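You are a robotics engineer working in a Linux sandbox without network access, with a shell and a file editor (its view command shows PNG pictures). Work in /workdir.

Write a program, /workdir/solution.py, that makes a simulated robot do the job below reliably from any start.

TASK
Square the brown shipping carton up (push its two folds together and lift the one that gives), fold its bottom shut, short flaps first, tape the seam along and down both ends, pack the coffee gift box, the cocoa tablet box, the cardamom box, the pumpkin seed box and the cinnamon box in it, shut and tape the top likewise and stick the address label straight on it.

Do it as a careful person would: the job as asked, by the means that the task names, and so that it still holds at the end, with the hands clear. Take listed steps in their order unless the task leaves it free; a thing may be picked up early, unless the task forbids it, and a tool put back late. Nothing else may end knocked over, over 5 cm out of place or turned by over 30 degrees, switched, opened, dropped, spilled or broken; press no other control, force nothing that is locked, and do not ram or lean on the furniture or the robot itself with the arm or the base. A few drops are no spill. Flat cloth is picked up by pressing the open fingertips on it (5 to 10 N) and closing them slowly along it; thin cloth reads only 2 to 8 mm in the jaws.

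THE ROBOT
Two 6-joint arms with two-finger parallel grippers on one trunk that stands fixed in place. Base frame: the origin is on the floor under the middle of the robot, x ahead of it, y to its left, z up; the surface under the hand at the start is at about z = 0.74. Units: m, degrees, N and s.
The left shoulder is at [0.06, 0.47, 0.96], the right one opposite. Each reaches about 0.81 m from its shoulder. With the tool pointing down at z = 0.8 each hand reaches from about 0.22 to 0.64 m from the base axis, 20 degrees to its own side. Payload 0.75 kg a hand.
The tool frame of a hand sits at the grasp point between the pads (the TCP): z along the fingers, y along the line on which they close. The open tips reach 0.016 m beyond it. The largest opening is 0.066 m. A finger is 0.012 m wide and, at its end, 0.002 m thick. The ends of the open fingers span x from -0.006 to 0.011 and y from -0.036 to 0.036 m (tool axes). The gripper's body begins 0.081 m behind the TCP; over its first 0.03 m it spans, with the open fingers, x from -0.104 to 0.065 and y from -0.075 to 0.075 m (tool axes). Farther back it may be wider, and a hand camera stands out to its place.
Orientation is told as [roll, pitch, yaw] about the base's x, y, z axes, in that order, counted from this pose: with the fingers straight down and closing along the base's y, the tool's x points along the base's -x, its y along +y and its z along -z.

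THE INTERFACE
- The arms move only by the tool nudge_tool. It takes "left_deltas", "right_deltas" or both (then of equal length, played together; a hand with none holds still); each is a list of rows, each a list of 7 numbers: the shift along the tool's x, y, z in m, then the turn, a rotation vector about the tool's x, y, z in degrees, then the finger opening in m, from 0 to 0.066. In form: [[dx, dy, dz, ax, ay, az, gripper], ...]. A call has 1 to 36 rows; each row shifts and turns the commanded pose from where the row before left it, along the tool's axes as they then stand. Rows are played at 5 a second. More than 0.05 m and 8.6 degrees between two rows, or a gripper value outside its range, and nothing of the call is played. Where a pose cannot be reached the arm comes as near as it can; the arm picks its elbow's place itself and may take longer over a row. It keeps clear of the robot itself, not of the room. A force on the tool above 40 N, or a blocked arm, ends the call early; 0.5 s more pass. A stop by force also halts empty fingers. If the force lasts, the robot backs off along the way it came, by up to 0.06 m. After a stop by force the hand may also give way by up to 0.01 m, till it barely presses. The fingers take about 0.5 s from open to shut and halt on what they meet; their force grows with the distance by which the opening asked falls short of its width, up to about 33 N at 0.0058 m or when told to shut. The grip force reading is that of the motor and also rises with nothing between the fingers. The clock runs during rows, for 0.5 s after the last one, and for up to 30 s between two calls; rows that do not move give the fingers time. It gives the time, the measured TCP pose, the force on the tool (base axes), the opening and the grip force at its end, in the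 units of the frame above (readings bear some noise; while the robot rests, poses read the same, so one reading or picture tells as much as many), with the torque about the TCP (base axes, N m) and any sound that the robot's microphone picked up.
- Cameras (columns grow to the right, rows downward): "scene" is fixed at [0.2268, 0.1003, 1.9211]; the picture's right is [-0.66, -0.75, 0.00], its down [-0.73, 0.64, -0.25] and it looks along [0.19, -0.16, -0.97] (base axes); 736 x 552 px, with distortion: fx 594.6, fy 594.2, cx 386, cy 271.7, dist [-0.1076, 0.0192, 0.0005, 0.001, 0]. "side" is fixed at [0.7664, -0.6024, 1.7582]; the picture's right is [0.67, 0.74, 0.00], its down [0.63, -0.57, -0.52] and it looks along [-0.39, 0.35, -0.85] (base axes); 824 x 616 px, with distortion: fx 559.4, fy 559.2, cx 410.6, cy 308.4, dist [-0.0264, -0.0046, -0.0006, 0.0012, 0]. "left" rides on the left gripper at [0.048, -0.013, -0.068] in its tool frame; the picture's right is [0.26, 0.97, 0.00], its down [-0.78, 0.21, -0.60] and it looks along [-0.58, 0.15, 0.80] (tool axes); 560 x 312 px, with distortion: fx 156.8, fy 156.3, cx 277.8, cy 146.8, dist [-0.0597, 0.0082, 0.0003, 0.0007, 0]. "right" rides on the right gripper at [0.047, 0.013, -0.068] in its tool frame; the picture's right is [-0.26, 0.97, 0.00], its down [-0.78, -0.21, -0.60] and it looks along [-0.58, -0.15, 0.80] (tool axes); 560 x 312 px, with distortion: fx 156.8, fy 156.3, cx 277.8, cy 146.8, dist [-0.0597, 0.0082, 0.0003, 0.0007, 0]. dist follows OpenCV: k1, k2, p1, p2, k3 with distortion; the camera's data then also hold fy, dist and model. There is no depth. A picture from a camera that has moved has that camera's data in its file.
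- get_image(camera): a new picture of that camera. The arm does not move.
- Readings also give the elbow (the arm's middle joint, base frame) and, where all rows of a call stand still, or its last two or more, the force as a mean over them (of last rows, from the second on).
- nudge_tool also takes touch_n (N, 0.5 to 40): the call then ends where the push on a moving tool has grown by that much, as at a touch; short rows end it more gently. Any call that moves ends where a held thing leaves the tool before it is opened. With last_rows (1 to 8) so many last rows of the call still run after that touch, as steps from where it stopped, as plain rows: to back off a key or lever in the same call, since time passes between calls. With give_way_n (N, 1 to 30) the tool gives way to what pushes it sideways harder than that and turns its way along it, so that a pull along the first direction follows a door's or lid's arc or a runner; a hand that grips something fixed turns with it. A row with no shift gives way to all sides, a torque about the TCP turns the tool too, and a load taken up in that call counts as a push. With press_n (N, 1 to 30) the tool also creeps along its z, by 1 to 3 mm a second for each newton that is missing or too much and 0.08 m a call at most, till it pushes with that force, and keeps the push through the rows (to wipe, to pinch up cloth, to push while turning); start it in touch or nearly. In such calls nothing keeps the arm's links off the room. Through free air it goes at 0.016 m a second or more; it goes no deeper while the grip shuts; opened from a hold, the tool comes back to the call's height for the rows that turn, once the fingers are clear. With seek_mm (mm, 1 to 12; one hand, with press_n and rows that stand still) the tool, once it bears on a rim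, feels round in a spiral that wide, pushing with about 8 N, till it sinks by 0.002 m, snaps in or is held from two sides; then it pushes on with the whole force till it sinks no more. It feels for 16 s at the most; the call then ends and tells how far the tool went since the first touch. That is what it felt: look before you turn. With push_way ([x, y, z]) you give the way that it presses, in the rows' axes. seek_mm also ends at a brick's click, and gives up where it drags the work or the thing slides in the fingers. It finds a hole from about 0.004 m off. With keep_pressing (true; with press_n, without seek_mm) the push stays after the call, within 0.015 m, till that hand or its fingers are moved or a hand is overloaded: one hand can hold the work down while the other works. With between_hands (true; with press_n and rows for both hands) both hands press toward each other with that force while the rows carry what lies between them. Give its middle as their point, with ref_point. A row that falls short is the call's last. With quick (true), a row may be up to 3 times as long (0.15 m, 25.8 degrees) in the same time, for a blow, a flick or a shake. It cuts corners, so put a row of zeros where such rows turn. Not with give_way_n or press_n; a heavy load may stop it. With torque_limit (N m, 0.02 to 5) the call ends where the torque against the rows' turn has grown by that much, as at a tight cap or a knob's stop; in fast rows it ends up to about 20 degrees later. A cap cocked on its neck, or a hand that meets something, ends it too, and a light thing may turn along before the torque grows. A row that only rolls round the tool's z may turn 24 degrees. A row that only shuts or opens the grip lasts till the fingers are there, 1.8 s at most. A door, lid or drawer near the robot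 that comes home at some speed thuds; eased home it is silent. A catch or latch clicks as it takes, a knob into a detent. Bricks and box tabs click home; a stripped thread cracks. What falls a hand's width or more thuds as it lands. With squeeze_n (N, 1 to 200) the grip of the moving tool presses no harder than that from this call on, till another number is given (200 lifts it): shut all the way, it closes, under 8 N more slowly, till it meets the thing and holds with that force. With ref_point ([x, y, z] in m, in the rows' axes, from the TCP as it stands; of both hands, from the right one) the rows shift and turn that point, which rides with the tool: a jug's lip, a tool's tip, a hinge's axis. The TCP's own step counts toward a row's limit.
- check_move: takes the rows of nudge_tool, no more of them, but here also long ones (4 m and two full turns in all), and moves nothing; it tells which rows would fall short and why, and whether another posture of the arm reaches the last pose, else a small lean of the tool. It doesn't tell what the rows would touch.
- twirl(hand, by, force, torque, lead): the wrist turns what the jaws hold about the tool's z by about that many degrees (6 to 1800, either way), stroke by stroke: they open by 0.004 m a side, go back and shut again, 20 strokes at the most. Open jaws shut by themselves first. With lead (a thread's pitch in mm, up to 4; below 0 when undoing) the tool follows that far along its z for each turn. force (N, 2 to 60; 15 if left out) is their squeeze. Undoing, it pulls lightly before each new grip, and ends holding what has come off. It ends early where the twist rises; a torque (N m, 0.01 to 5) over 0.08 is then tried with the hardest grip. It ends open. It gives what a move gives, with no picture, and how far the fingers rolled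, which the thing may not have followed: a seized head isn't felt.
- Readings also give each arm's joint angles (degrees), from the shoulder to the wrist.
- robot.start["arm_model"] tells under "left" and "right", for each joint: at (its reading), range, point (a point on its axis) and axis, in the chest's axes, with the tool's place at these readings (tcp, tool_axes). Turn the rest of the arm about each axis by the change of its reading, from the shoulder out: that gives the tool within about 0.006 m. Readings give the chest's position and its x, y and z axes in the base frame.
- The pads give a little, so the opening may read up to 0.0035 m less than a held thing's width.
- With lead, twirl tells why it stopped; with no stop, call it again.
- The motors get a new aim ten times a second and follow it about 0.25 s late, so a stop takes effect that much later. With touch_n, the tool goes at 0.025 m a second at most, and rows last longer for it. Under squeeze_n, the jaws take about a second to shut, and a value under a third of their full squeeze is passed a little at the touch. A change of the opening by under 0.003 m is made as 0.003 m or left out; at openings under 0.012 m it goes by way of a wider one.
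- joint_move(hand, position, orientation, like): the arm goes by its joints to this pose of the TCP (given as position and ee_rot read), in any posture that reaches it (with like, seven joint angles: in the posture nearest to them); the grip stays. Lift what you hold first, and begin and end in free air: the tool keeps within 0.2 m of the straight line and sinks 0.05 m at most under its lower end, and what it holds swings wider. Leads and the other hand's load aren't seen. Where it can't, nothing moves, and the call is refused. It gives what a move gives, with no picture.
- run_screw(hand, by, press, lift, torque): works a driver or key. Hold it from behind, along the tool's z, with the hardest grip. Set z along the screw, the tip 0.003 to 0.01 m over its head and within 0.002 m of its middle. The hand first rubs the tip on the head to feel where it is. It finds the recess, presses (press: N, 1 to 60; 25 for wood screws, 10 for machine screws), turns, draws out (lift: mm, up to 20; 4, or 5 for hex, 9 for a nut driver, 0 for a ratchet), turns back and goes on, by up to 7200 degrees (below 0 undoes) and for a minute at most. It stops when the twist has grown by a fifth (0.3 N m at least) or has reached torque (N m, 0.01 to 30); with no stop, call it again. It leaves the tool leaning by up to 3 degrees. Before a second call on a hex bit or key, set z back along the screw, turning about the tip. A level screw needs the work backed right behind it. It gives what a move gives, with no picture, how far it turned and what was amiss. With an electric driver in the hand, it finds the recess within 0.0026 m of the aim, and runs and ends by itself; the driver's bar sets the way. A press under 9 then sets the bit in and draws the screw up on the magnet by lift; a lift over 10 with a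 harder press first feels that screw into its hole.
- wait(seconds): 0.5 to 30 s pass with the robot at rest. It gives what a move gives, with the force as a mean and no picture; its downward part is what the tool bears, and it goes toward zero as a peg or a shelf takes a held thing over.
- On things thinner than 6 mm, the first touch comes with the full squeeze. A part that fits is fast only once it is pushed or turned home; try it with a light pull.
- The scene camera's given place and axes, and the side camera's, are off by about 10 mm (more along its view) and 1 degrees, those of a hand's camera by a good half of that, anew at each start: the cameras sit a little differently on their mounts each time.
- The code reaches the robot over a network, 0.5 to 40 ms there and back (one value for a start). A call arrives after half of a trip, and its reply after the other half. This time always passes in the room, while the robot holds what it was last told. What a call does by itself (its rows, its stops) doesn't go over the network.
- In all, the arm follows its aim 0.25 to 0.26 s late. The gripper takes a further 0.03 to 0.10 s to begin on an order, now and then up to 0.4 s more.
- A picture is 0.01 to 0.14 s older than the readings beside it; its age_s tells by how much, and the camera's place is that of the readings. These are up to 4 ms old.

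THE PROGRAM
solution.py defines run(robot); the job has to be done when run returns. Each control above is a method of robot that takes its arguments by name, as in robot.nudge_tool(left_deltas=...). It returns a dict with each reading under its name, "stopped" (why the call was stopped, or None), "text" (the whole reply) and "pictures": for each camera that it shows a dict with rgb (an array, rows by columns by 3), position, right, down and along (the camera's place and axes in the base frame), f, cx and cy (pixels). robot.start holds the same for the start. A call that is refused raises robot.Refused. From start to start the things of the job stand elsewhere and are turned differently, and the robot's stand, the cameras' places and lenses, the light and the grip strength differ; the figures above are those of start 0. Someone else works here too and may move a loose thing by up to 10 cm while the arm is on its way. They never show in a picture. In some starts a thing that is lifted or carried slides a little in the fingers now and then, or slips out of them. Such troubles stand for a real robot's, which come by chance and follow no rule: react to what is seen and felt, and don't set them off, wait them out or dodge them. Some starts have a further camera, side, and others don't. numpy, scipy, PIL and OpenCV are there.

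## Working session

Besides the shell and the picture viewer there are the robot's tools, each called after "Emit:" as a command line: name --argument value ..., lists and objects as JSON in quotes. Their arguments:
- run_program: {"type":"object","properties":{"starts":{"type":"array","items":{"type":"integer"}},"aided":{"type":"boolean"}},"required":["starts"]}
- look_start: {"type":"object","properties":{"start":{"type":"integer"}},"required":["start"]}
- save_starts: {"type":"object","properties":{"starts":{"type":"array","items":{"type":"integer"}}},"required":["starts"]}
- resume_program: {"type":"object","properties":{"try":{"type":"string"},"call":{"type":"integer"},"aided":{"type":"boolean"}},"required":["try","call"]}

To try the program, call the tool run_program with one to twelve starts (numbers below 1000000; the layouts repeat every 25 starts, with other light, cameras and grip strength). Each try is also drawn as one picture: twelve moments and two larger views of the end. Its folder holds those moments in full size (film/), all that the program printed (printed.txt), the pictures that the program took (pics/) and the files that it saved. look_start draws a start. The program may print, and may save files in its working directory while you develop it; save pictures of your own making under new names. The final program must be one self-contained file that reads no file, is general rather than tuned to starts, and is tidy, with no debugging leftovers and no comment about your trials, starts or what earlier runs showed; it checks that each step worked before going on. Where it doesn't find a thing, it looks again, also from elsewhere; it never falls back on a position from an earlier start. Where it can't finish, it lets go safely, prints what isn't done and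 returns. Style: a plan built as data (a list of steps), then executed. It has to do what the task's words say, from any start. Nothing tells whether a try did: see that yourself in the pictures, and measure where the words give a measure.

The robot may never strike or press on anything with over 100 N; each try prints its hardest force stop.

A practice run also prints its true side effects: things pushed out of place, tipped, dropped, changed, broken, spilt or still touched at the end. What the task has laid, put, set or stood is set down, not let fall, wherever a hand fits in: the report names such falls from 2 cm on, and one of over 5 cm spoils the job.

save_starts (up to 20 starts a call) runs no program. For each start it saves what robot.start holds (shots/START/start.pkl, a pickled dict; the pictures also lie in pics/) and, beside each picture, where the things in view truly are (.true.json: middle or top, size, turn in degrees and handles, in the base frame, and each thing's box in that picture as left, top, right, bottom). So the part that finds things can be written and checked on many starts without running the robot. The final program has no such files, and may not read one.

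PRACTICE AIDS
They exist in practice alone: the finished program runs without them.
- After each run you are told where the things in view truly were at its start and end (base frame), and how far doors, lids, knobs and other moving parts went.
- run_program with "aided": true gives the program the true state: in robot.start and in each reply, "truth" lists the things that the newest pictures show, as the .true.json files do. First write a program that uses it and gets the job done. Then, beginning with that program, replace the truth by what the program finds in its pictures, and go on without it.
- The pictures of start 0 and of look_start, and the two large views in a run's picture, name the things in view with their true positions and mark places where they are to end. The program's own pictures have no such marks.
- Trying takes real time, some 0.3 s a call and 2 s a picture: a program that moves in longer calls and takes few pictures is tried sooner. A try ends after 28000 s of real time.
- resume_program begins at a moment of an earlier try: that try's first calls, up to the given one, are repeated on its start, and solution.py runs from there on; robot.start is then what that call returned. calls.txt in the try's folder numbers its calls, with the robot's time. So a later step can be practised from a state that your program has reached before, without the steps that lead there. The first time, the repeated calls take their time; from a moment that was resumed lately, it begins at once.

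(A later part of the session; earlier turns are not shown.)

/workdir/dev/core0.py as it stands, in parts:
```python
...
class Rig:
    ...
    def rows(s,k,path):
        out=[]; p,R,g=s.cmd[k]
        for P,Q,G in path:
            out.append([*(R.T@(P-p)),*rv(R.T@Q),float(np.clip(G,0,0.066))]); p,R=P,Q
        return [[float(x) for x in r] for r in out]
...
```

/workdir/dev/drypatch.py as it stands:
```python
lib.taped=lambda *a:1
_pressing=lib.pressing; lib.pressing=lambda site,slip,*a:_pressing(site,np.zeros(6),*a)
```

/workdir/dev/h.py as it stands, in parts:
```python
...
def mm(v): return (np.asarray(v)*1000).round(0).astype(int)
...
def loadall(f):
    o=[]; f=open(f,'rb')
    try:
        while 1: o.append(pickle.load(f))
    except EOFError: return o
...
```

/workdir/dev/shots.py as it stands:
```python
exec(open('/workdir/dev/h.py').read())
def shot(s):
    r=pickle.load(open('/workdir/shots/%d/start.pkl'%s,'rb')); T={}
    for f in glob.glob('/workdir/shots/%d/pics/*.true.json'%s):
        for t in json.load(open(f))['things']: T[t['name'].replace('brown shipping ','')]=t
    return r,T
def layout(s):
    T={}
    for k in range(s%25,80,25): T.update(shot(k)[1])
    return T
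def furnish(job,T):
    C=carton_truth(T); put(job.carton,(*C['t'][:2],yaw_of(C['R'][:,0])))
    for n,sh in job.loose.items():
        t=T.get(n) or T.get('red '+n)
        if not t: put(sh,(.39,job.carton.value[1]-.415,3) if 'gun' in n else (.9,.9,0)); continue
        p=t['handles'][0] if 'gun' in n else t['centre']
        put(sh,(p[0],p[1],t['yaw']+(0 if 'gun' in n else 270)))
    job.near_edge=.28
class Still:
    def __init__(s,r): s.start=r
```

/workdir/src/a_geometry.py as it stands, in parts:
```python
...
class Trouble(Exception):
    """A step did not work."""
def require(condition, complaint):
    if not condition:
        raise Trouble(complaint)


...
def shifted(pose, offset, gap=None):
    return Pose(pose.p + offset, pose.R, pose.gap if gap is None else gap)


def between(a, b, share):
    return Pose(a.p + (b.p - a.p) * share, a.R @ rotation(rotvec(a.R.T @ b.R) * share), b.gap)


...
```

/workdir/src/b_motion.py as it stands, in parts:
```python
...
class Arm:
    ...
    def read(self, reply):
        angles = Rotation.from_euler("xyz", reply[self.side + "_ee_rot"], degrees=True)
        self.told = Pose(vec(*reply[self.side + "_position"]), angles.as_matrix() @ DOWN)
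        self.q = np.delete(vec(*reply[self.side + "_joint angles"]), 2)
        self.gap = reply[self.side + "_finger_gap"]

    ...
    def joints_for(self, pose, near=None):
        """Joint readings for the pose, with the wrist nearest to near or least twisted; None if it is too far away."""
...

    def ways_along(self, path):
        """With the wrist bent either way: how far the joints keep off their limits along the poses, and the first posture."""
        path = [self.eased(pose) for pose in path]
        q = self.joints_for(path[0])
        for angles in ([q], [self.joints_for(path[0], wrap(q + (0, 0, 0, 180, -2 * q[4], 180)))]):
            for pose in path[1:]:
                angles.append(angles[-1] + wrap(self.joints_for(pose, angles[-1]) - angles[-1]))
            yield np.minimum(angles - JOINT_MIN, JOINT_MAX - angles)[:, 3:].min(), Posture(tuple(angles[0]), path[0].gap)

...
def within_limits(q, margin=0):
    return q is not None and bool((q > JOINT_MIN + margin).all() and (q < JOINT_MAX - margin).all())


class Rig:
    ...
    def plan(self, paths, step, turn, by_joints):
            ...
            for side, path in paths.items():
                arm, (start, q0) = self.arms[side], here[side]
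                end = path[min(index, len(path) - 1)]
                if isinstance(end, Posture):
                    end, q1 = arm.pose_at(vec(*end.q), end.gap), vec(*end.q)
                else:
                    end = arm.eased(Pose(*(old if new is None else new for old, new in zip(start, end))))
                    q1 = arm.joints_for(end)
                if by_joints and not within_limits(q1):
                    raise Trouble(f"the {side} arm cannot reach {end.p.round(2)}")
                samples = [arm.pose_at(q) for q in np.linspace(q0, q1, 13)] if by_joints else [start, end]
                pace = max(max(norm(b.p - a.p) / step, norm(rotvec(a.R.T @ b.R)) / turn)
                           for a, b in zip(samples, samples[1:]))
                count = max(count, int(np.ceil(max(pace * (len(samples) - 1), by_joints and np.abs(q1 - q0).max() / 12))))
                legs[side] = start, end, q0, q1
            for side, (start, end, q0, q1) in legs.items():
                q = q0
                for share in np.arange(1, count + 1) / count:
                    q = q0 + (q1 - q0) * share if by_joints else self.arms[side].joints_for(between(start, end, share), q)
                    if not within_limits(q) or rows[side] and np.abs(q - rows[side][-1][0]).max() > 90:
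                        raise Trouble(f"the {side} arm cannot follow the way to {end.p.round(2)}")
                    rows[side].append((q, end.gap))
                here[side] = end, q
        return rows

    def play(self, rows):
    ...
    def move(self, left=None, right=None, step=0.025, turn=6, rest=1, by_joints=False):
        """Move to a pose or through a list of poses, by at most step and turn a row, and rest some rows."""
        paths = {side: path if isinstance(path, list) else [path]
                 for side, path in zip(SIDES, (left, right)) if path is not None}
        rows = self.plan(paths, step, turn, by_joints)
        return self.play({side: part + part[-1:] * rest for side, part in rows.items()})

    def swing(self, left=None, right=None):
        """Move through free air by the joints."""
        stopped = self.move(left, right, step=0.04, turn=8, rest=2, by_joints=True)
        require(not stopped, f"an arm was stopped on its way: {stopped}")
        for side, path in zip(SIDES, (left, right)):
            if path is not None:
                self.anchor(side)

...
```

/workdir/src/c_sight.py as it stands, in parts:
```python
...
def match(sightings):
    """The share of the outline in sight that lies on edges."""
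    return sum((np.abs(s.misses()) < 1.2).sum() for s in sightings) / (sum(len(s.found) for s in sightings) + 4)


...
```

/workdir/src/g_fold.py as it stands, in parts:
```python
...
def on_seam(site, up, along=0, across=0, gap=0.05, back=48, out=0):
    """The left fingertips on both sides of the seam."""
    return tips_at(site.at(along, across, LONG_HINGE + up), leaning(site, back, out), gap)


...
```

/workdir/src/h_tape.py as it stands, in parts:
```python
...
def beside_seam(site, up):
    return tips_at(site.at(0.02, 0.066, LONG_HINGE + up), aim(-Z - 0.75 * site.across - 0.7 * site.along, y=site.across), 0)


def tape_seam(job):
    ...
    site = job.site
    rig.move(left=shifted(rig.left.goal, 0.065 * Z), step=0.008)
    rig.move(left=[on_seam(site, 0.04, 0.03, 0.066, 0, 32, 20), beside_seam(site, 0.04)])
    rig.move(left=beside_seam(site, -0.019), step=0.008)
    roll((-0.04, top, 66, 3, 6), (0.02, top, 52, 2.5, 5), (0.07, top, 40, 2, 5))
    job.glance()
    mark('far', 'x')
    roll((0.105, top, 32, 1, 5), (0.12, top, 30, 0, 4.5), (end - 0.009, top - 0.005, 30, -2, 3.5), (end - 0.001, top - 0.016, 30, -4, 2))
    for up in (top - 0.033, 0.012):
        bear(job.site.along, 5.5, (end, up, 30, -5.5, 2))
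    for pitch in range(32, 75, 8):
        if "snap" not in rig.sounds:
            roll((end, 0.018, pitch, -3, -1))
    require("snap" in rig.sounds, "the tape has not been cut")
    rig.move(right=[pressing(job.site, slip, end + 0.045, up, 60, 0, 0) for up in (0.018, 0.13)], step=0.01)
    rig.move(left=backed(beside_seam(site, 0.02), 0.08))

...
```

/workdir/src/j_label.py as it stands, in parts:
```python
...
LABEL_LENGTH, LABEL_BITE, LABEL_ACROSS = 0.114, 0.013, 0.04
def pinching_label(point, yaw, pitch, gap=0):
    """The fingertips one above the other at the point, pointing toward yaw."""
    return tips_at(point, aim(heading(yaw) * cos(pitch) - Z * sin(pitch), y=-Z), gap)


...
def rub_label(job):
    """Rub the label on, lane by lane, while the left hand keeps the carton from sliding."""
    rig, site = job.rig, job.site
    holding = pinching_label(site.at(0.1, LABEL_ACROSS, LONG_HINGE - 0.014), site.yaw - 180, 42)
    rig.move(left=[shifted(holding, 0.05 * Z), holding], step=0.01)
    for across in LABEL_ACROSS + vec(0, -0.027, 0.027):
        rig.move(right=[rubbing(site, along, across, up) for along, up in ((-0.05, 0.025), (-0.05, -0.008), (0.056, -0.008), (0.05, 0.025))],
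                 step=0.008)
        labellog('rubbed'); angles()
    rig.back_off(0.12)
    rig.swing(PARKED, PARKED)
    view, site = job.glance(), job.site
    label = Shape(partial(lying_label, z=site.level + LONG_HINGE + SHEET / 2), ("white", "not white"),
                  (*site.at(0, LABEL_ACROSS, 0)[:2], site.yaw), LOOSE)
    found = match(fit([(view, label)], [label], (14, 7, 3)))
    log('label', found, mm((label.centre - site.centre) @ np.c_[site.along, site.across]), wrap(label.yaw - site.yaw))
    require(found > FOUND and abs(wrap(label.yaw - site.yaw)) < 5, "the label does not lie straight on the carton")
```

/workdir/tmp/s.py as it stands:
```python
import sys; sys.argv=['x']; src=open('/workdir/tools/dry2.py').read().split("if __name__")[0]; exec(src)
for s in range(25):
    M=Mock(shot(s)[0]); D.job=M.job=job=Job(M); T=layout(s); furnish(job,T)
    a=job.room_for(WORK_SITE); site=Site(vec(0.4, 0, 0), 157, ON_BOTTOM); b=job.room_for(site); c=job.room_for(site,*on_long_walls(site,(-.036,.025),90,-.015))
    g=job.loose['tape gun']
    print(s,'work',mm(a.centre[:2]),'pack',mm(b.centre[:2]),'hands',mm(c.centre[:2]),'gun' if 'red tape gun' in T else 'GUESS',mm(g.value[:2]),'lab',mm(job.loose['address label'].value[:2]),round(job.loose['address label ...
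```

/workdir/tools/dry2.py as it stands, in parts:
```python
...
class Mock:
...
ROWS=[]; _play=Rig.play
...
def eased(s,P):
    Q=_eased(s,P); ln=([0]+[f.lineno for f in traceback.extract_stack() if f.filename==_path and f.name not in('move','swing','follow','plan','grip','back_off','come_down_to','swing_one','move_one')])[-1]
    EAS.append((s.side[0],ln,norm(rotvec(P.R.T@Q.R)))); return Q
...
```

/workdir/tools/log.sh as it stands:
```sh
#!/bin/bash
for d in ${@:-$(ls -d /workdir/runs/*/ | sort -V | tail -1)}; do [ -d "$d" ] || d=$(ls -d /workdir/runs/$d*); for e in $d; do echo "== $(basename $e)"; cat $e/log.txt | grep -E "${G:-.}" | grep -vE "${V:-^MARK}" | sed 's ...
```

```bash
cd /workdir; python - <<'E'
s=open('src/j_label.py').read()
s=s.replace("holding = pinching_label(site.at(0.1, LABEL_ACROSS, LONG_HINGE - 0.014), site.yaw - 180, 42)\n    rig.move(left=[shifted(holding, 0.05 * Z), holding], step=0.01)",
"holding = on_seam(site, -0.014, 0.1, 0.06, 0, 55, 20)\n    rig.swing(left=shifted(holding, 0.07 * Z))\n    rig.move(left=holding, step=0.01)")
s=s.replace("(0.056, -0.008)","(0.055, -0.008)")
open('src/j_label.py','w').write(s)
s=open('src/h_tape.py').read()
s=s.replace("for up in (top - 0.033, 0.012):","for up in (top - 0.033, 0.016):")
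open('src/h_tape.py','w').write(s)
E
cat > tmp/v.py <<'E'
exec(open('/workdir/dev/h.py').read())
a=Arm('left')
for lev in (ON_FLAPS,ON_BOTTOM):
  for dy in (0,.04,.08):
    site=WORK_SITE._replace(level=lev); site=site._replace(centre=site.centre+dy*Y)
    al=.03 if lev==ON_FLAPS else .06
    q=None; print(lev,dy)
    for P in (on_seam(site,-.027,al),shifted(on_seam(site,-.027,al),.065*Z),on_seam(site, 0.04, 0.03, 0.066, 0, 32, 20), beside_seam(site, 0.04),beside_seam(site,-.019)):
        q=a.joints_for(a.eased(P),q); print('  ',q.round(0))
site=WORK_SITE._replace(level=ON_BOTTOM)
for P in (pinching_label(site.at(.11,.04,.09),site.yaw-180,28),on_seam(site, 0.056, 0.1, 0.06, 0, 55, 20),on_seam(site, -.014, 0.1, 0.06, 0, 55, 20)): print(a.joints_for(P).round(0))
E
python tmp/v.py; python tmp/s.py 2>&1 | tail -26
```

```text
0.876 0
   [ 67.  30.  89. -58.  37.  84.]
   [ 67.  25.  84. -48.  43.  72.]
   [49. 17. 90.  4. 37. 19.]
   [ 42.  17.  94.  39.  32. -18.]
   [ 42.  22.  99.  51.  25. -32.]
0.876 0.04
   [ 64.  24.  99. -63.  34.  89.]
   [ 64.  18.  95. -51.  39.  74.]
   [45. 12. 98.  8. 35. 12.]
   [ 38.  13. 101.  44.  33. -26.]
   [ 38.  18. 106.  58.  27. -41.]
0.876 0.08
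   [ 62.  19. 108. -68.  30.  94.]
   [ 62.  12. 104. -53.  36.  76.]
   [ 41.   7. 104.  13.  34.   5.]
   [ 33.   9. 107.  48.  35. -33.]
   [ 33.  15. 111.  62.  29. -50.]
0.7927500000000001 0
   [ 69.  36.  97. -76.  34. 108.]
   [ 69.  28.  96. -64.  37.  94.]
   [49. 23. 97.  6. 24. 16.]
   [ 42.  25. 100.  58.  23. -40.]
   [ 42.  32. 102.  79.  20. -62.]
0.7927500000000001 0.04
   [ 67.  31. 107. -85.  31. 117.]
   [ 67.  23. 106. -70.  33.  99.]
   [ 45.  19. 105.  13.  21.   7.]
   [ 38.  21. 107.  65.  25. -50.]
   [ 38.  28. 109.  86.  22. -72.]
0.7927500000000001 0.08
   [ 65.  27. 116.  85. -30. -54.]
   [ 65.  17. 115. 104. -31. -75.]
   [ 41.  14. 112.  21.  20.  -5.]
   [ 33.  17. 113.  69.  27. -58.]
   [ 33.  25. 115.  89.  25. -79.]
[  74.   22.  118. -101.   44. -135.]
[ 63.  13. 123.  67. -23. -42.]
[ 63.  24. 125.  46. -30. -18.]
0 work [420 -30] pack [400   0] hands [390   0] GUESS [ 390 -450] lab [580 210] 180 cof [403 417] pump [ 378 -599]
1 work [420 -30] pack [400   0] hands [370 -10] GUESS [ 390 -398] lab [705 259] 177 cof [525 216] pump [ 460 -545]
2 work [420 -30] pack [400   0] hands [380 -20] GUESS [ 390 -326] lab [550 378] 199 cof [315 504] pump [ 375 -475]
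3 work [420 -30] pack [400   0] hands [390 -30] GUESS [ 390 -400] lab [580 260] 180 cof [330 209] pump [ 425 -576]
4 work [420 -30] pack [400   0] hands [390   0] GUESS [ 390 -299] lab [600 354] 160 cof [336 305] pump [ 530 -422]
5 work [420 -30] pack [400   0] hands [400   0] gun [ 437 -253] lab [630 410] 180 cof [571 541] pump [ 459 -443]
6 work [420 -30] pack [400   0] hands [400   0] GUESS [ 390 -385] lab [639 298] 208 cof [574 467] pump [ 345 -498]
7 work [420 -30] pack [390 -20] hands [410 -20] gun [ 437 -453] lab [630 210] 180 cof [415 403] pump [ 389 -602]
8 work [420 -30] pack [400   0] hands [400   0] GUESS [ 390 -359] lab [647 285] 198 cof [609 448] pump [ 417 -570]
9 work [420 -30] pack [400   0] hands [380 -50] gun [ 424 -360] lab [582 353] 198 cof [457 217] pump [ 416 -477]
10 work [420 -30] pack [400   0] hands [400  10] GUESS [ 390 -400] lab [580 260] 180 cof [365 181] pump [ 327 -562]
11 work [420  10] pack [400  10] hands [400  30] gun [ 365 -207] lab [620 387] 182 cof [410 563] pump [ 347 -315]
12 work [420 -20] pack [400   0] hands [400   0] gun [ 387 -253] lab [580 410] 180 cof [357 344] pump [ 323 -393]
13 work [420 -30] pack [400   0] hands [370 -10] GUESS [ 390 -445] lab [499 223] 172 cof [339 268] pump [ 418 -528]
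14 work [420 -30] pack [400   0] hands [390   0] GUESS [ 390 -350] lab [580 310] 180 cof [348 309] pump [ 365 -539]
15 work [420 -30] pack [400   0] hands [390   0] GUESS [ 390 -300] lab [580 360] 180 cof [365 305] pump [ 354 -439]
16 work [420 -30] pack [400   0] hands [400   0] GUESS [ 390 -414] lab [625 279] 145 cof [381 206] pump [ 536 -598]
17 work [420 -30] pack [400   0] hands [400 -60] GUESS [ 390 -373] lab [627 302] 151 cof [452 223] pump [ 331 -456]
18 work [420 -30] pack [400   0] hands [390   0] GUESS [ 390 -350] lab [580 310] 180 cof [374 431] pump [ 341 -486]
19 work [420 -30] pack [400   0] hands [400   0] GUESS [ 390 -326] lab [656 280] 179 cof [527 460] pump [ 347 -441]
20 work [420 -30] pack [400   0] hands [390   0] gun [ 387 -303] lab [580 360] 180 cof [381 304] pump [ 386 -456]
21 work [420 -20] pack [400   0] hands [400   0] GUESS [ 390 -250] lab [580 410] 180 cof [366 616] pump [ 384 -411]
22 work [420 -30] pack [400   0] hands [380   0] GUESS [ 390 -275] lab [568 369] 189 cof [415 305] pump [ 523 -485]
23 work [420 -30] pack [400   0] hands [400   0] gun [ 387 -403] lab [580 260] 180 cof [448 207] pump [ 338 -568]
24 work [420 -20] pack [400   0] hands [400   0] gun [ 387 -253] lab [580 410] 180 cof [361 523] pump [ 446 -381]
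```

```bash
cd /workdir; cat > tmp/v.py <<'E'
import sys; sys.argv=['x']; __name__='m'
exec(open('/workdir/tools/dry2.py').read())
s=11
M=Mock(shot(s)[0]); D.job=M.job=job=Job(M); furnish(job,layout(s)); job.rig.swing(PARKED,PARKED)
for name,step,*args in PLAN[1:]:
    del ROWS[:],EAS[:]; step(job,*args)
    if name in('longs','tape1','shorts2','longs2','tape2','stick','rub'):
        last=None
        for (ln,row,mv,_),nx in zip(ROWS,ROWS[1:]+[(0,)]):
            if 'left' in mv and nx[0]!=ln: print(name,ln,row['left'][0].round(0))
E
python tmp/v.py
```

```text
longs 1215 [ 36.  12.  96.  27.  37. -12.]
longs 1216 [ 53.  23.  90. -17.  34.  39.]
longs 1220 [ 57.  19. 100. -34.  26.  58.]
longs 1221 [ 61.  20. 100. -45.  27.  69.]
longs 1222 [ 64.  24.  99. -62.  34.  88.]
longs 1224 [ 64.  24.  99. -63.  34.  89.]
tape1 1342 [ 64.  18.  95. -51.  39.  74.]
tape1 1343 [ 38.  13. 101.  44.  33. -26.]
tape1 1344 [ 38.  18. 106.  58.  27. -41.]
tape1 1356 [ 33.   2. 108.  43.  39. -27.]
shorts2 1508 [  72.   12.  110.  -38.   41. -106.]
shorts2 1509 [  65.   27.  101.  -42.   33. -106.]
shorts2 1511 [  65.   28.  102.  -44.   31. -103.]
shorts2 1514 [  67.   13.   95.  -29.   51. -122.]
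shorts2 1516 [ 37.  10. 117.  47.  20. -33.]
shorts2 1517 [ 50.  14. 112.   8.  15.  14.]
shorts2 1519 [ 58.  23. 108. -40.  19.  67.]
longs2 1216 [ 58.  23. 108. -40.  19.  67.]
longs2 1220 [ 60.  25. 111. -68.  17.  96.]
longs2 1221 [ 63.  26. 109. -78.  21. 107.]
longs2 1222 [ 67.  30. 107. -84.  31. 116.]
longs2 1224 [ 67.  31. 107. -85.  31. 117.]
tape2 1342 [ 67.  23. 106. -70.  33.  99.]
tape2 1343 [ 38.  21. 107.  65.  25. -50.]
tape2 1344 [ 38.  28. 109.  86.  22. -72.]
tape2 1356 [ 33.  10. 116.  62.  29. -49.]
stick 1577 [ 49.   7. 121.  71. -24.  33.]
stick 1578 [ 62.  18. 110.  83. -34.  29.]
stick 1588 [ 62.  20. 111.  81. -34.  32.]
stick 1590 [ 64.  29. 116.  65. -40.  54.]
stick 1594 [ 64.  29. 116.  65. -40.  54.]
stick 1595 [ 68.  26. 122.  66. -43.  56.]
stick 1597 [ 71.  17. 126.  74. -43.  49.]
rub 1604 [ 60.   8. 131.  56. -23. -33.]
rub 1605 [ 60.  21. 132.  36. -32. -11.]
rub 1610 [ 70.  -4. 149.  62. -31. -30.]
rub 1611 [-55. -40. 120.   0.  90.   0.]
```

```bash
cd /workdir; python - <<'E'
s=open('src/b_motion.py').read()
a=s.index("            for side, (start, end, q0, q1) in legs.items():"); b=s.index("        return rows\n")
s=s[:a]+'''            for count in (count, 2 * count, 3 * count):
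                parts = {side: np.linspace(q0, q1, count + 1) if by_joints else self.arms[side].along_line(start, end, q0, count)
                         for side, (start, end, q0, q1) in legs.items()}
                fastest = max(np.abs(np.diff(part, axis=0)).max() for part in parts.values())
                if fastest < 16:
                    break
            require(fastest < 60, "a wrist cannot follow its way")
            for side, (_, end, _, _) in legs.items():
                rows[side] += [(q, end.gap) for q in parts[side][1:]]
                here[side] = end, parts[side][-1]
'''+s[b:]
s=s.replace('''    def ways_along(self, path):''','''    def along_line(self, start, end, q, count):
        """Joint readings from q on, in so many steps along the straight way between two poses."""
        angles = [q]
        for share in np.arange(1, count + 1) / count:
            angles.append(self.joints_for(between(start, end, share), angles[-1]))
            require(within_limits(angles[-1]), f"the {self.side} arm cannot follow the way to {end.p.round(2)}")
        return np.array(angles)

    def ways_along(self, path):''')
s=s.replace('''                if by_joints and not within_limits(q1):
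                    raise Trouble(f"the {side} arm cannot reach {end.p.round(2)}")
''','''                require(not by_joints or within_limits(q1), f"the {side} arm cannot reach {end.p.round(2)}")
''')
open('src/b_motion.py','w').write(s)
E
python tools/dry2.py all 4 11 2>&1 | tail -30
```

```text
open     l obst       0 start  4 1057 finger-coffe0 | rig.follow([opened(angle, outward, 0.02) for angle in (80, 65, 50, 35)
open     r obst       9 start  4 1049 finger-tape 1 | rig.follow([at_folds(0, 0.018, 0, 0.022, 5), at_folds(0.017, 0.015, 0.
stand    r1088 ease   -25 start 11 1088 | rig.move(right=[carried(55, 0.02), carried(72, 0.04), carried(90, 0.04
stand    r1090 ease   -21 start 11 1090 | rig.move(right=carried(90, -0.003), step=0.006)
square   r1105 ease   -24 start 11 1105 | rig.swing(*(backed(pose, 0.07) for pose in pinching(0.113, 0.04)))
square   r1107 ease   -15 start 11 1107 | rig.move(*pinching(0.113, 0.04), step=0.012)
square   r1126 ease   -17 start 11 1126 | rig.follow([pinching_short_flaps(Site(v[:3], v[3], ON_FLAPS, v[4]), 0.
turn     r1105 ease   -11 start 11 1105 | rig.swing(*(backed(pose, 0.07) for pose in pinching(0.113, 0.04)))
gun1     r limit      2 start  4 1283 q6 | rig.move(right=rising, step=0.012, turn=4)
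gun1     r obst      -1 start  4 1283 gun-pumpk0 | rig.move(right=rising, step=0.012, turn=4)
tape1    l speed    -15 start  4 1352 | rig.move(left=[on_seam(site, 0.04, 0.03, 0.066, 0, 32, 20), beside_sea
gunback1 r limit      2 start  4 1377 q6 | rig.move(right=rising[::-1] + [shifted(job.gun_pose, 0.002 * Z, 0)], s
gunback1 r obst      -1 start  4 1377 gun-pumpk0 | rig.move(right=rising[::-1] + [shifted(job.gun_pose, 0.002 * Z, 0)], s
cardamom l1483 ease   -16 start  4 1483 | rig.swing_one(arm, [high, way_in[0]])
cardamom l1493 ease   -16 start  4 1493 | move([pose._replace(gap=grasp.gap) for pose in way_in[::-1]], step=0.0
shorts2  r1517 ease   -26 start 11 1517 | come_down_to(rig, folded(0, 0.02))
shorts2  r1518 ease   -20 start 11 1518 | rig.follow([folded(angle) for angle in (0, 15, 30, 45, 60, 75, 90, 108
shorts2  hands        8 start 11 1532 | rig.move(right=[wedge(0, -0.025, 0.04, 0.02), wedge(-0.02, -0.04, 0.13
gun2     r limit      2 start  4 1283 q6 | rig.move(right=rising, step=0.012, turn=4)
gunback2 r limit      2 start  4 1377 q6 | rig.move(right=rising[::-1] + [shifted(job.gun_pose, 0.002 * Z, 0)], s
```

Emit:
run_program --starts '[4,11]' --aided true

```text
start 4: the program ran to its end; ended at 358 s after 170 calls; force stops 1, the hardest at 40 N; side effects: enc carton back bottom is still touched; enc gun is still touched; picture: runs/084_start4/film.png
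truly, at the start (base frame, m): coffee gift box middle [0.336, 0.305, 0.76], turned -80.0 degrees; brown shipping carton inside top [0.326, 0.098, 0.828], turned -66.0 degrees; cocoa tablet box middle [0.325, 0.413, 0.758], turned -176.0 degrees; cardamom box middle [0.34, 0.523, 0.755], turned 69.0 degrees; pumpkin seed box middle [0.53, -0.422, 0.756], turned -112.0 degrees; cinnamon box middle [0.395, -0.424, 0.754], turned -87.0 degrees; address label middle [0.6, 0.354, 0.815], turned -110.0 degrees; brown shipping carton left top flap middle [0.435, 0.185, 0.749], turned to 0.0 degrees (shut 90.0, open 0.0); brown shipping carton left wall middle [0.353, 0.148, 0.749], turned to 2.0 degrees (shut 90.0, open 0.0); brown shipping carton front top flap middle [0.453, 0.154, 0.742], turned to 0.0 degrees (shut 90.0, open 0.0); brown shipping carton left bottom flap middle [0.271, 0.112, 0.749], turned to 0.0 degrees (shut 90.0, open 0.0); brown shipping carton back bottom flap middle [0.35, -0.077, 0.752], turned to 0.0 degrees (shut 90.0, open 0.0); brown shipping carton right bottom flap middle [0.367, -0.108, 0.745], turned to -0.0 degrees (shut 90.0, open 0.0); brown shipping carton front bottom flap middle [0.281, 0.078, 0.742], turned to 0.0 degrees (shut 90.0, open 0.0); brown shipping carton back wall middle [0.436, -0.039, 0.752], turned to 178.0 degrees (shut 90.0, open 0.0); label feeder middle [0.624, 0.345, 0.777], turned -110.0 degrees
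truly, at the end (base frame, m): brown shipping carton middle [0.397, -0.114, 0.876], turned -23.0 degrees; coffee gift box middle [0.336, 0.305, 0.76], turned -80.0 degrees; brown shipping carton inside top [0.43, -0.034, 0.921], turned -23.0 degrees; cocoa tablet box middle [0.325, 0.413, 0.758], turned -176.0 degrees; cardamom box middle [0.34, 0.523, 0.755], turned 69.0 degrees; pumpkin seed box middle [0.53, -0.423, 0.756], turned -112.0 degrees; cinnamon box middle [0.395, -0.424, 0.754], turned -87.0 degrees; address label middle [0.6, 0.354, 0.815], turned -110.0 degrees; brown shipping carton back bottom flap middle [0.441, 0.008, 0.927], turned to 90.3 degrees (shut 90.0, open 0.0); red tape gun middle [0.352, -0.006, 1.064], turned -15.0 degrees; brown shipping carton back wall middle [0.458, 0.048, 0.876], turned to 88.0 degrees (shut 90.0, open 0.0); brown shipping carton left bottom flap middle [0.355, -0.001, 0.922], turned to 91.8 degrees (shut 90.0, open 0.0); brown shipping carton front bottom flap middle [0.413, -0.074, 0.927], turned to 90.3 degrees (shut 90.0, open 0.0); brown shipping carton right bottom flap middle [0.499, -0.065, 0.922], turned to 91.9 degrees (shut 90.0, open 0.0); brown shipping carton left wall middle [0.315, 0.014, 0.876], turned to 92.0 degrees (shut 90.0, open 0.0); brown shipping carton back top flap middle [0.457, 0.047, 0.783], turned to 2.4 degrees (shut 90.0, open 0.0)
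truly, parts that move: brown shipping carton left top flap turns from 90 (shut) to 0 (open) degrees: 0 at the start, -1.4 to 0 on the way, -1.2 at the end; brown shipping carton left wall turns from 90 (shut) to 0 (open) degrees: 2 at the start, 2 to 135 on the way, 92 at the end; brown shipping carton front top flap turns from 90 (shut) to 0 (open) degrees: 0 at the start, -0.3 to 3.2 on the way, 2.6 at the end; brown shipping carton left bottom flap turns from 90 (shut) to 0 (open) degrees: 0 at the start, -1.4 to 172 on the way, 91.8 at the end; brown shipping carton back bottom flap turns from 90 (shut) to 0 (open) degrees: 0 at the start, -7.6 to 90.3 on the way, 90.3 at the end; brown shipping carton right bottom flap turns from 90 (shut) to 0 (open) degrees: -0 at the start, -1.2 to 172 on the way, 91.9 at the end; brown shipping carton front bottom flap turns from 90 (shut) to 0 (open) degrees: 0 at the start, -0.2 to 90.4 on the way, 90.3 at the end; brown shipping carton back wall turns from 90 (shut) to 0 (open) degrees: 178 at the start, 45 to 178 on the way, 88 at the end

start 11: the program ran to its end; ended at 353 s after 173 calls; force stops 1, the hardest at 40 N; side effects: enc carton back bottom is still touched; enc gun is still touched; picture: runs/084_start11/film.png
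truly, at the start (base frame, m): coffee gift box middle [0.41, 0.563, 0.76], turned 61.0 degrees; brown shipping carton inside top [0.303, 0.176, 0.828], turned -88.0 degrees; cocoa tablet box middle [0.394, 0.373, 0.758], turned -125.0 degrees; cardamom box middle [0.296, 0.504, 0.755], turned -51.0 degrees; pumpkin seed box middle [0.347, -0.315, 0.756], turned 26.0 degrees; cinnamon box middle [0.487, -0.362, 0.754], turned -65.0 degrees; address label middle [0.62, 0.387, 0.815], turned -88.0 degrees; brown shipping carton left wall middle [0.346, 0.212, 0.749], turned to 2.0 degrees (shut 90.0, open 0.0); brown shipping carton left top flap middle [0.436, 0.216, 0.749], turned to 0.0 degrees (shut 90.0, open 0.0); brown shipping carton left bottom flap middle [0.256, 0.209, 0.749], turned to 0.0 degrees (shut 90.0, open 0.0); brown shipping carton front top flap middle [0.441, 0.181, 0.742], turned to 0.0 degrees (shut 90.0, open 0.0); brown shipping carton front bottom flap middle [0.254, 0.174, 0.742], turned to 0.0 degrees (shut 90.0, open 0.0); label feeder middle [0.646, 0.388, 0.777], turned -88.0 degrees; red tape gun middle [0.458, -0.19, 0.769], turned 0.0 degrees
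truly, at the end (base frame, m): brown shipping carton middle [0.381, -0.062, 0.876], turned -23.0 degrees; coffee gift box middle [0.41, 0.563, 0.76], turned 61.0 degrees; brown shipping carton inside top [0.415, 0.017, 0.921], turned -23.0 degrees; cocoa tablet box middle [0.394, 0.373, 0.758], turned -125.0 degrees; cardamom box middle [0.296, 0.504, 0.755], turned -51.0 degrees; pumpkin seed box middle [0.347, -0.315, 0.756], turned 26.0 degrees; cinnamon box middle [0.487, -0.362, 0.754], turned -65.0 degrees; address label middle [0.62, 0.387, 0.815], turned -88.0 degrees; brown shipping carton back bottom flap middle [0.427, 0.06, 0.927], turned to 90.3 degrees (shut 90.0, open 0.0); red tape gun middle [0.439, 0.003, 1.054], turned -177.0 degrees; brown shipping carton back wall middle [0.444, 0.099, 0.876], turned to 87.9 degrees (shut 90.0, open 0.0); brown shipping carton left bottom flap middle [0.341, 0.051, 0.923], turned to 90.6 degrees (shut 90.0, open 0.0); brown shipping carton front bottom flap middle [0.398, -0.023, 0.927], turned to 90.3 degrees (shut 90.0, open 0.0); brown shipping carton left wall middle [0.301, 0.067, 0.876], turned to 92.1 degrees (shut 90.0, open 0.0); brown shipping carton back top flap middle [0.444, 0.1, 0.783], turned to -0.3 degrees (shut 90.0, open 0.0); brown shipping carton left top flap middle [0.3, 0.067, 0.786], turned to -1.1 degrees (shut 90.0, open 0.0)
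truly, parts that move: brown shipping carton left wall turns from 90 (shut) to 0 (open) degrees: 2 at the start, 2 to 135 on the way, 92.1 at the end; brown shipping carton left top flap turns from 90 (shut) to 0 (open) degrees: 0 at the start, -1.3 to 0 on the way, -1.1 at the end; brown shipping carton left bottom flap turns from 90 (shut) to 0 (open) degrees: 0 at the start, 0 to 170.3 on the way, 90.6 at the end; brown shipping carton front top flap turns from 90 (shut) to 0 (open) degrees: 0 at the start, -1.7 to 4.1 on the way, 2 at the end; brown shipping carton front bottom flap turns from 90 (shut) to 0 (open) degrees: 0 at the start, -3.3 to 90.3 on the way, 90.3 at the end; brown shipping carton back top flap turns from 90 (shut) to 0 (open) degrees: 0 at the start, -7.9 to 1.2 on the way, -0.3 at the end; brown shipping carton right top flap turns from 90 (shut) to 0 (open) degrees: -0 at the start, -0.6 to 1 on the way, -0.4 at the end; brown shipping carton back wall turns from 90 (shut) to 0 (open) degrees: 178 at the start, 45 to 178 on the way, 87.9 at the end
```

```bash
cd /workdir; W=190 tools/log.sh 084_start4 | tail -32;  W=190 tools/log.sh 084_start11 | tail -24
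```

```text
measured [179 25 -5] ['0.50', '0.52'] 137 roller in hand [175 25 -4] turn [0.2 1. -0.8] gap 0.0217 lag [0 1 0] [22 29 66 -84 -44 76]
 141 want [-142 4] 84 true [-143 0 -5] al 84 ax [1 0] lag [-13 -4 -11] slid [-1 -1] -0.1 fl 90 90 rips 0
 142 want [-142 49] 82 true [-143 2 47] al 82 ax [1 0] lag [-11 -2 -15] slid [-1 -1] -0.1 fl 90 90 rips 2
 143 want [-137 66] 80 true [-119 7 70] al 84 ax [0 -1] lag [-3 2 -7] slid [-1 -1] -0.1 fl 90 90 rips 2
 144 want [-124 73] 78 true [-112 7 70] al 81 ax [0 -1] lag [-3 3 -6] slid [-1 -1] -0.1 fl 90 90 rips 2
 145 want [-100 73] 76 true [-91 9 70] al 78 ax [0 -3] lag [-3 0 6] slid [-1 -1] -0.1 fl 90 90 rips 3
 146 want [-85 73] 76 true [-76 10 70] al 78 ax [0 -3] lag [-2 0 9] slid [-1 -1] -0.1 fl 90 90 rips 4
 147 want [-85 73] 76 true [-77 10 70] al 78 ax [0 -3] lag [-2 0 12] slid [-1 -1] -0.1 fl 90 90 rips 4
 151 want [-40 73] 66 true [-30 8 72] al 69 ax [1 -3] lag [-4 -1 15] slid [-1 -1] 0.0 fl 90 90 rips 6
 152 want [20 73] 52 true [24 6 72] al 54 ax [1 -2] lag [-5 0 15] slid [-1 -1] 0.0 fl 90 90 rips 9
 153 want [70 73] 40 true [69 4 71] al 41 ax [2 -2] lag [-4 2 13] slid [-1 -1] 0.0 fl 90 90 rips 11
 seen 154 [428 -33] [158 91 90 90 90 90] err [-1 1] yaw 0.1 th -0.7 match 0.82
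 155 want [105 73] 32 true [99 1 71] al 32 ax [1 -2] lag [-5 1 10] slid [-1 -1] -0.1 fl 90 90 rips 13
 156 want [120 73] 30 true [108 2 72] al 29 ax [1 -1] lag [-6 1 7] slid [-1 -1] -0.1 fl 90 90 rips 13
 157 want [133 68] 30 true [114 -1 72] al 27 ax [2 -1] lag [-6 1 5] slid [-1 -1] -0.1 fl 90 90 rips 13
 158 want [141 57] 30 true [116 -1 72] al 25 ax [1 -1] lag [-4 2 7] slid [-1 -1] -0.1 fl 90 90 rips 13
 159 want [142 40] 30 true [109 2 71] al 21 ax [1 -2] lag [-2 2 12] slid [-1 -1] -0.1 fl 90 90 rips 13
 160 want [142 40] 30 true [96 0 71] al 20 ax [2 -2] lag [-3 2 9] slid [-1 -1] -0.1 fl 90 90 rips 14
 161 want [142 40] 30 true [87 1 73] al 19 ax [1 -2] lag [-1 2 8] slid [-1 -1] -0.1 fl 90 90 rips 14
 162 want [142 16] 30 true [69 4 71] al 13 ax [1 -2] lag [-1 2 12] slid [-1 -1] -0.1 fl 90 90 rips 15
 163 want [142 16] 30 true [58 4 72] al 12 ax [0 -2] lag [-1 2 9] slid [-1 -1] -0.1 fl 90 90 rips 16
 164 want [142 16] 30 true [48 2 72] al 12 ax [1 -2] lag [-1 3 9] slid [-1 -1] -0.1 fl 90 90 rips 16
 165 want [142 18] 32 true [41 0 71] al 15 ax [1 -2] lag [-3 2 6] slid [-1 -1] -0.1 fl 90 90 rips 16
 166 want [142 18] 40 true [33 1 72] al 20 ax [1 -3] lag [-1 1 13] slid [-1 -1] -0.1 fl 90 90 rips 17
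 167 want [142 18] 48 true [22 6 71] al 25 ax [0 -3] lag [-1 1 17] slid [-1 -1] -0.2 fl 90 90 rips 17
 168 want [142 18] 56 true [12 9 73] al 29 ax [-1 -4] lag [0 0 25] slid [-1 -1] -0.2 fl 90 90 rips 18
STOP 169 stopped in row 5 (right hand): the arm was blocked; the commanded pose is now the measured
 169 want [142 18] 64 true [-4 16 74] al 31 ax [-2 -6] lag [0 0 1] slid [-1 0] -0.2 fl 90 90 rips 19
STOP 170 stopped in row 9 (right hand): the arm was blocked; the commanded pose is now the measured
 170 want [142 18] 72 true [-6 14 74] al 35 ax [-3 -7] lag [0 0 0] slid [-1 3] -0.2 fl 90 90 rips 19
TROUBLE 170 tape1 the tape has not been cut
at 170 th=92 c [430 -31 876] yaw=157.8 bb=90 fb=90 lb=92 rb=92 lag [6 0 21] [-1 0 0]
REACH 158
 158 want [105 73] 32 true [3 -14 72] al 50 ax [-11 -1] lag [-166 -40 71] slid [-1 1] -0.4 fl 90 90 rips 3
REACH 159
 159 want [120 73] 30 true [5 -12 72] al 50 ax [-12 -1] lag [-177 -40 74] slid [-1 1] -0.4 fl 90 90 rips 3
REACH 160
 160 want [133 68] 30 true [8 -13 71] al 49 ax [-13 -1] lag [-182 -41 76] slid [-1 1] -0.4 fl 90 90 rips 3
REACH 161
 161 want [141 57] 30 true [6 -13 73] al 48 ax [-13 0] lag [-182 -42 84] slid [-1 1] -0.4 fl 90 90 rips 3
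REACH 162
 162 want [142 40] 30 true [6 -14 73] al 47 ax [-14 0] lag [-177 -44 99] slid [-1 1] -0.4 fl 90 90 rips 3
 163 want [142 40] 30 true [0 -17 72] al 50 ax [-14 0] lag [-180 -45 103] slid [-1 1] -0.4 fl 90 90 rips 3
 164 want [142 40] 30 true [-8 -13 72] al 49 ax [-14 -1] lag [-178 -43 103] slid [-1 1] -0.4 fl 90 90 rips 3
REACH 165
 165 want [142 16] 30 true [-9 -7 72] al 46 ax [-15 -2] lag [-161 -45 120] slid [-1 1] -0.4 fl 90 90 rips 4
 166 want [142 16] 30 true [-21 -3 72] al 46 ax [-15 -2] lag [-163 -42 120] slid [-1 1] -0.4 fl 90 90 rips 4
 167 want [142 16] 30 true [-30 1 73] al 45 ax [-16 -3] lag [-161 -40 119] slid [-1 1] -0.4 fl 90 90 rips 5
 168 want [142 18] 32 true [-37 5 72] al 48 ax [-16 -2] lag [-164 -34 110] slid [-1 1] -0.4 fl 90 90 rips 5
 169 want [142 18] 40 true [-40 6 71] al 54 ax [-16 -2] lag [-169 -30 108] slid [-1 1] -0.4 fl 90 90 rips 5
 170 want [142 18] 48 true [-42 7 73] al 60 ax [-16 -3] lag [-174 -27 107] slid [-1 1] -0.4 fl 90 90 rips 5
 171 want [142 18] 56 true [-34 7 71] al 68 ax [-17 -3] lag [-174 -22 106] slid [-1 1] -0.4 fl 90 90 rips 5
 172 want [142 18] 64 true [8 -17 70] al 87 ax [-18 0] lag [-172 -18 101] slid [-1 1] -0.4 fl 90 90 rips 6
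 173 want [142 18] 72 true [54 -41 68] al 110 ax [-21 2] lag [-173 -10 70] slid [-1 1] -0.5 fl 90 90 rips 6
TROUBLE 173 tape1 the tape has not been cut
at 173 th=92 c [413 27 876] yaw=157.3 bb=90 fb=90 lb=91 rb=91 lag [5 -4 23] [155 -76 70]
```

```bash
cd /workdir; W=190 tools/log.sh 084_start11 | head -68 | cut -c1-175
```

```text
== 084_start11
 gauge [0 9] 0.72 edge 0.214 tape [4 -1] 0.6 addr [-2 -2] 0.4 coff [-1 -3] 1.0 card [-2 -4] 0.9 pump [0 -1] 1.6 cinn [-2 -1] -1.9 coco [-2 -3] 0.9
 left [-1.2 -0.4 -0. 1.6 -0.2 3.8] [-7 7 -3] [-0.2 0.4] [5 -1 -1]
 right [0.5 -0.4 -0.2 0.6 1.5 -0.3] [5 4 -7] [0.2 -0.2] [-6 -1 -5]
done 11s 31 STALE th=2 o [346 185 742] yaw=3.0 lag [0 -1 4] [0 0 2]
push 37 | [325 308 739] lag [0 6 -1] F [1 10 11] | [347 -105 741] lag [2 -9 0] F [1 -8 7]
lift 38 | [326 316 739] lag [2 13 -3] F [6 19 -1] | [354 -95 770] lag [11 -31 -19] F [1 -30 -4]
lift 38 th=12 o [349 194 742] yaw=4.0 lag [2 13 -3] [11 -31 -19]
STOP 39 stopped in row 35 (right hand): the force on the tool passed its limit at 40 N (the readin
top 39 th=89 o [451 64 774] yaw=3.1 tilt=15 lag [-1 0 0] [-1 0 0]
back 40 th=26 o [440 142 742] yaw=2.6 lag [4 -2 7] [3 5 11]
 seen 47 [438 143] [3 27] err [-2 0] yaw -0.1 th 0.5 match 0.80 0.74 0.72
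done 1s 47 th=26 o [440 143 742] yaw=2.7 lag [-2 2 5] [-3 -1 3]
pinch 0.0026 51 th=19 o [473 156 795] yaw=3.1 tilt=24 bb=-7 lag [-2 2 7] [-2 1 -5]
hang 52 th=43 c [414 101 894] yaw=93.7 tilt=17 bb=-3 lag [-2 1 7] [-3 2 7]
up 53 th=26 c [424 103 882] yaw=96.0 tilt=7 bt=-8 lag [-2 1 7] [-4 6 31]
REACH 54
down 54 th=27 c [429 110 879] yaw=93.1 tilt=4 lag [-2 1 7] [-5 7 32]
 seen 59 [444 68] [74 32 -1 -5 -2 -1] err [-4 0] yaw -0.2 th -0.7 match 0.74 0.66 0.63
done 1s 59 th=33 c [448 68 876] yaw=74.5 lag [-2 1 7] [-2 -9 -32]
stage 65 th=85 c [414 26 883] yaw=96.0 tilt=1 lag [-1 2 -6] [5 0 -32]
stage 66 th=135 c [415 26 886] yaw=92.6 tilt=2 lag [-1 3 0] [9 -2 -32]
stage 67 th=88 c [415 26 886] yaw=94.8 tilt=2 lag [2 3 -6] [2 1 -25]
 seen 74 [415 26] [95 87 -3 -2 1 0] err [-2 -1] yaw 0.0 th 0.0 match 0.82 0.56 0.43
done 1s 74 th=87 c [417 27 876] yaw=95.3 lag [0 0 -1] [5 -3 -28]
in 79 th=88 c [417 29 876] yaw=95.3 bb=-3 lb=79 rb=81 lag [5 1 6] [4 4 5]
out 81 th=87 c [416 28 876] yaw=95.2 bb=-3 lb=39 rb=41 lag [2 1 -3] [-1 -6 -13]
deep 86 th=84 c [416 28 876] yaw=92.1 lb=170 rb=168 lag [-4 -6 0] [-1 15 -4]
 seen 92 [415 22] [89 88 -3 -4 98 94] err [-2 -1] yaw -0.1 th 0.5 match 0.89 0.77 0.60
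done 1s 92 th=88 c [418 23 876] yaw=89.5 bb=-4 lb=99 rb=99 lag [0 2 -2] [3 -9 -22]
 seen 105 [431 18] [157 89 -3 0 88 89] err [-3 0] yaw -0.2 th 0.4 match 0.87 0.62 0.35
done 1s 105 th=89 c [434 18 876] yaw=157.6 lb=90 lag [-1 1 -4] [5 -6 -29]
long 110 th=88 c [438 20 876] yaw=156.4 bb=90 fb=90 lb=90 rb=91 lag [7 2 10] [6 7 11]
tips [5 -9 6]
done 0s 115 th=92 c [434 16 876] yaw=155.7 bb=90 fb=90 lb=91 rb=91 lag [5 -8 32] [2 -2 -10]
 over 119 tape [371 -200] 0 err [2 0] 1.6 match 0.65
shut 124 roller in hand [179 33 0] turn [-0.2 -1.3 1.5] gap 0.0221 lag [4 2 -2] [37 35 98 0 44 -143]
REACH 125
rolled 125 roller in hand [177 24 -3] turn [-0.2 -0.9 0.4] gap 0.0219 lag [-7 10 -9] [2 36 103 75 94 -175]
up 128 roller in hand [178 23 -1] turn [-0.2 -1.1 0.2] gap 0.0219 lag [9 -2 -21] [0 25 110 83 88 -164]
low 133 roller in hand [177 23 6] turn [-0.1 -0.6 -0.2] gap 0.0219 lag [-31 41 58] [20 0 118 160 46 -170]
done 0s 133 th=92 c [434 16 876] yaw=155.7 bb=90 fb=90 lb=91 rb=91 lag [5 -8 32] [-31 41 58]
 seen 137 [436 16] [155 90 90 90 90 90] err [2 -1] yaw -0.6 th -1.9 match 0.84
measured [189 20 0] ['0.45', '0.38'] 138 roller in hand [179 21 0] turn [-0.1 -0.6 0.2] gap 0.0219 lag [-59 41 -52] [28 37 59 86 52 -106]
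 142 want [-142 4] 84 true [-156 -4 11] al 64 ax [-15 3] lag [52 -12 -10] slid [11 -1] 1.4 fl 90 90 rips 0
 143 want [-142 4] 84 true [-155 -4 11] al 63 ax [-15 2] lag [46 -16 -11] slid [11 -1] 1.3 fl 90 90 rips 0
 144 want [-142 4] 84 true [-156 -5 11] al 63 ax [-14 2] lag [51 -16 -10] slid [25 -2] 2.2 fl 90 90 rips 0
 145 want [-142 49] 82 true [-106 -5 72] al 65 ax [-15 2] lag [78 -17 -5] slid [26 0] 2.1 fl 90 90 rips 2
 146 want [-137 66] 80 true [-63 -11 71] al 75 ax [-16 1] lag [81 -15 -13] slid [25 1] 2.1 fl 90 90 rips 2
 147 want [-124 73] 78 true [-59 -11 71] al 71 ax [-16 1] lag [80 -21 -12] slid [26 2] 2.2 fl 90 90 rips 2
 148 want [-100 73] 76 true [-45 -8 71] al 68 ax [-15 -1] lag [75 -26 -1] slid [26 2] 2.2 fl 90 90 rips 3
 149 want [-85 73] 76 true [-34 -10 71] al 67 ax [-15 -1] lag [73 -29 0] slid [26 2] 2.2 fl 90 90 rips 3
 150 want [-85 73] 76 true [-33 -9 71] al 67 ax [-14 -1] lag [73 -29 10] slid [26 2] 2.2 fl 90 90 rips 3
 154 want [-40 73] 66 true [-3 -13 72] al 54 ax [-10 -2] lag [65 -40 5] slid [26 2] 2.2 fl 90 90 rips 3
REACH 155
 155 want [20 73] 52 true [-1 -14 72] al 52 ax [-10 -1] lag [-26 -45 25] slid [26 2] 2.2 fl 90 90 rips 3
REACH 156
 156 want [70 73] 40 true [2 -13 72] al 52 ax [-11 -2] lag [-98 -48 53] slid [26 2] 2.2 fl 90 90 rips 3
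 seen 157 [411 27] [158 92 90 90 90 90] err [-1 -1] yaw 0.4 th -0.4 match 0.79
REACH 158
 158 want [105 73] 32 true [3 -14 72] al 50 ax [-11 -1] lag [-166 -40 71] slid [-1 1] -0.4 fl 90 90 rips 3
REACH 159
 159 want [120 73] 30 true [5 -12 72] al 50 ax [-12 -1] lag [-177 -40 74] slid [-1 1] -0.4 fl 90 90 rips 3
REACH 160
 160 want [133 68] 30 true [8 -13 71] al 49 ax [-13 -1] lag [-182 -41 76] slid [-1 1] -0.4 fl 90 90 rips 3
REACH 161
 161 want [141 57] 30 true [6 -13 73] al 48 ax [-13 0] lag [-182 -42 84] slid [-1 1] -0.4 fl 90 90 rips 3
REACH 162
```

```bash
cd /workdir; cat > tmp/v.py <<'E'
exec(open('/workdir/dev/h.py').read())
for n,k,r in loadall('runs/084_start11/replies.pkl'):
    if n in (52,53,54,55,56,57,60,61,62,125,129,130,131,132) and r and 'right_position' in r:
        t=[l for l in r['text'].splitlines() if not re.match(r'(left_|right_|chest|time)',l)]
        print(n,k,mm(r['right_position']),vec(*r['right_joint angles']).round(0),vec(*r['right_contact_force']).round(0),' | '.join(t)[:400])
E
python tmp/v.py; sed -n '50,58p' runs/084_start11/calls.txt
```

```text
52 nudge_tool [ 453   63 1020] [ 46.  38.   0.  53.  36.  51. -63.] [-12.  -9.   1.] right joints allow a turn about the tool's z of: [230.0, -110.0] | stops so far: 1, the hardest at 40 N
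53 nudge_tool [ 452   67 1002] [ 46.  40.   0.  53.  37.  51. -65.] [-3.  1. 13.] right joints allow a turn about the tool's z of: [240.0, -110.0] | stops so far: 1, the hardest at 40 N
54 nudge_tool [ 452   68 1002] [ 46.  40.   0.  53.  37.  51. -65.] [6. 4. 3.] right hand out of reach, approached as far as the arm can: row 1 (row 1: the arm can't take that pose from this posture; short by 0.0 m and 4.0 degrees) | right joints allow a turn about the tool's z of: [240.0, -110.0] | stops so far: 1, the hardest at 40 N
55 nudge_tool [ 451   -9 1020] [ 40.  28.   0.  72.  44.  50. -76.] [ 9.  8. -2.] right joints allow a turn about the tool's z of: [250.0, -100.0] | stops so far: 1, the hardest at 40 N
56 nudge_tool [ 291 -365 1061] [ 23. -22.   0. 112.   1.  86. -44.] [8. 4. 2.] left joints allow a turn about the tool's z of: [130.0, -210.0] | right joints allow a turn about the tool's z of: [210.0, -130.0] | stops so far: 1, the hardest at 40 N
60 nudge_tool [ 398  -35 1050] [ 58.  23.   0.  65. -19.  70. 132.] [ -6. -12.  -3.] left joints allow a turn about the tool's z of: [130.0, -220.0] | right joints allow a turn about the tool's z of: [40.0, -300.0] | stops so far: 1, the hardest at 40 N
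61 nudge_tool [ 398  -29 1033] [ 59.  27.   0.  61. -18.  73. 129.] [ -7. -12.  -4.] left joints allow a turn about the tool's z of: [130.0, -220.0] | right joints allow a turn about the tool's z of: [40.0, -300.0] | stops so far: 1, the hardest at 40 N
62 nudge_tool [ 398  -28 1032] [ 59.  27.   0.  61. -18.  74. 129.] [ -7. -13.  -4.] left joints allow a turn about the tool's z of: [130.0, -220.0] | right joints allow a turn about the tool's z of: [40.0, -300.0] | stops so far: 1, the hardest at 40 N
125 nudge_tool [ 424 -262  915] [   2.   36.    0.  103.   75.   94. -175.] [ 8.  1. -8.] right hand out of reach, approached as far as the arm can: row 31 (row 31: joint 6 at its end (1 is at the shoulder); short by 0.003 m and 3.0 degrees) | right joints allow a turn about the tool's z of: [350.0, 0.0] | stops so far: 1, the hardest at 40 N
129 nudge_tool [ 455 -383 1180] [ -17.    4.    0.  100.   88.   96. -123.] [  2.   0. -10.] right joints allow a turn about the tool's z of: [290.0, -50.0] | stops so far: 1, the hardest at 40 N
130 nudge_tool [ 514 -244 1294] [  24.   -9.    0.  101.  152.   15. -152.] [0. 0. 1.] right joints allow a turn about the tool's z of: [330.0, -20.0] | stops so far: 1, the hardest at 40 N
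131 nudge_tool [ 519 -276 1140] [  19.   -2.    0.  124.  165.   45. -168.] [ 0. -0.  1.] right joints allow a turn about the tool's z of: [340.0, 0.0] | stops so far: 1, the hardest at 40 N
132 nudge_tool [ 519 -242 1160] [  21.    0.    0.  119.  160.   46. -171.] [-10.  -3.  -3.] right joints allow a turn about the tool's z of: [340.0, 0.0] | stops so far: 1, the hardest at 40 N
50 124.6 s nudge_tool
51 128.7 s nudge_tool
52 135.3 s nudge_tool
53 137.6 s nudge_tool
54 139.3 s nudge_tool
55 141.1 s nudge_tool
56 144.2 s nudge_tool
57 144.2 s get_image
58 144.3 s get_image
```

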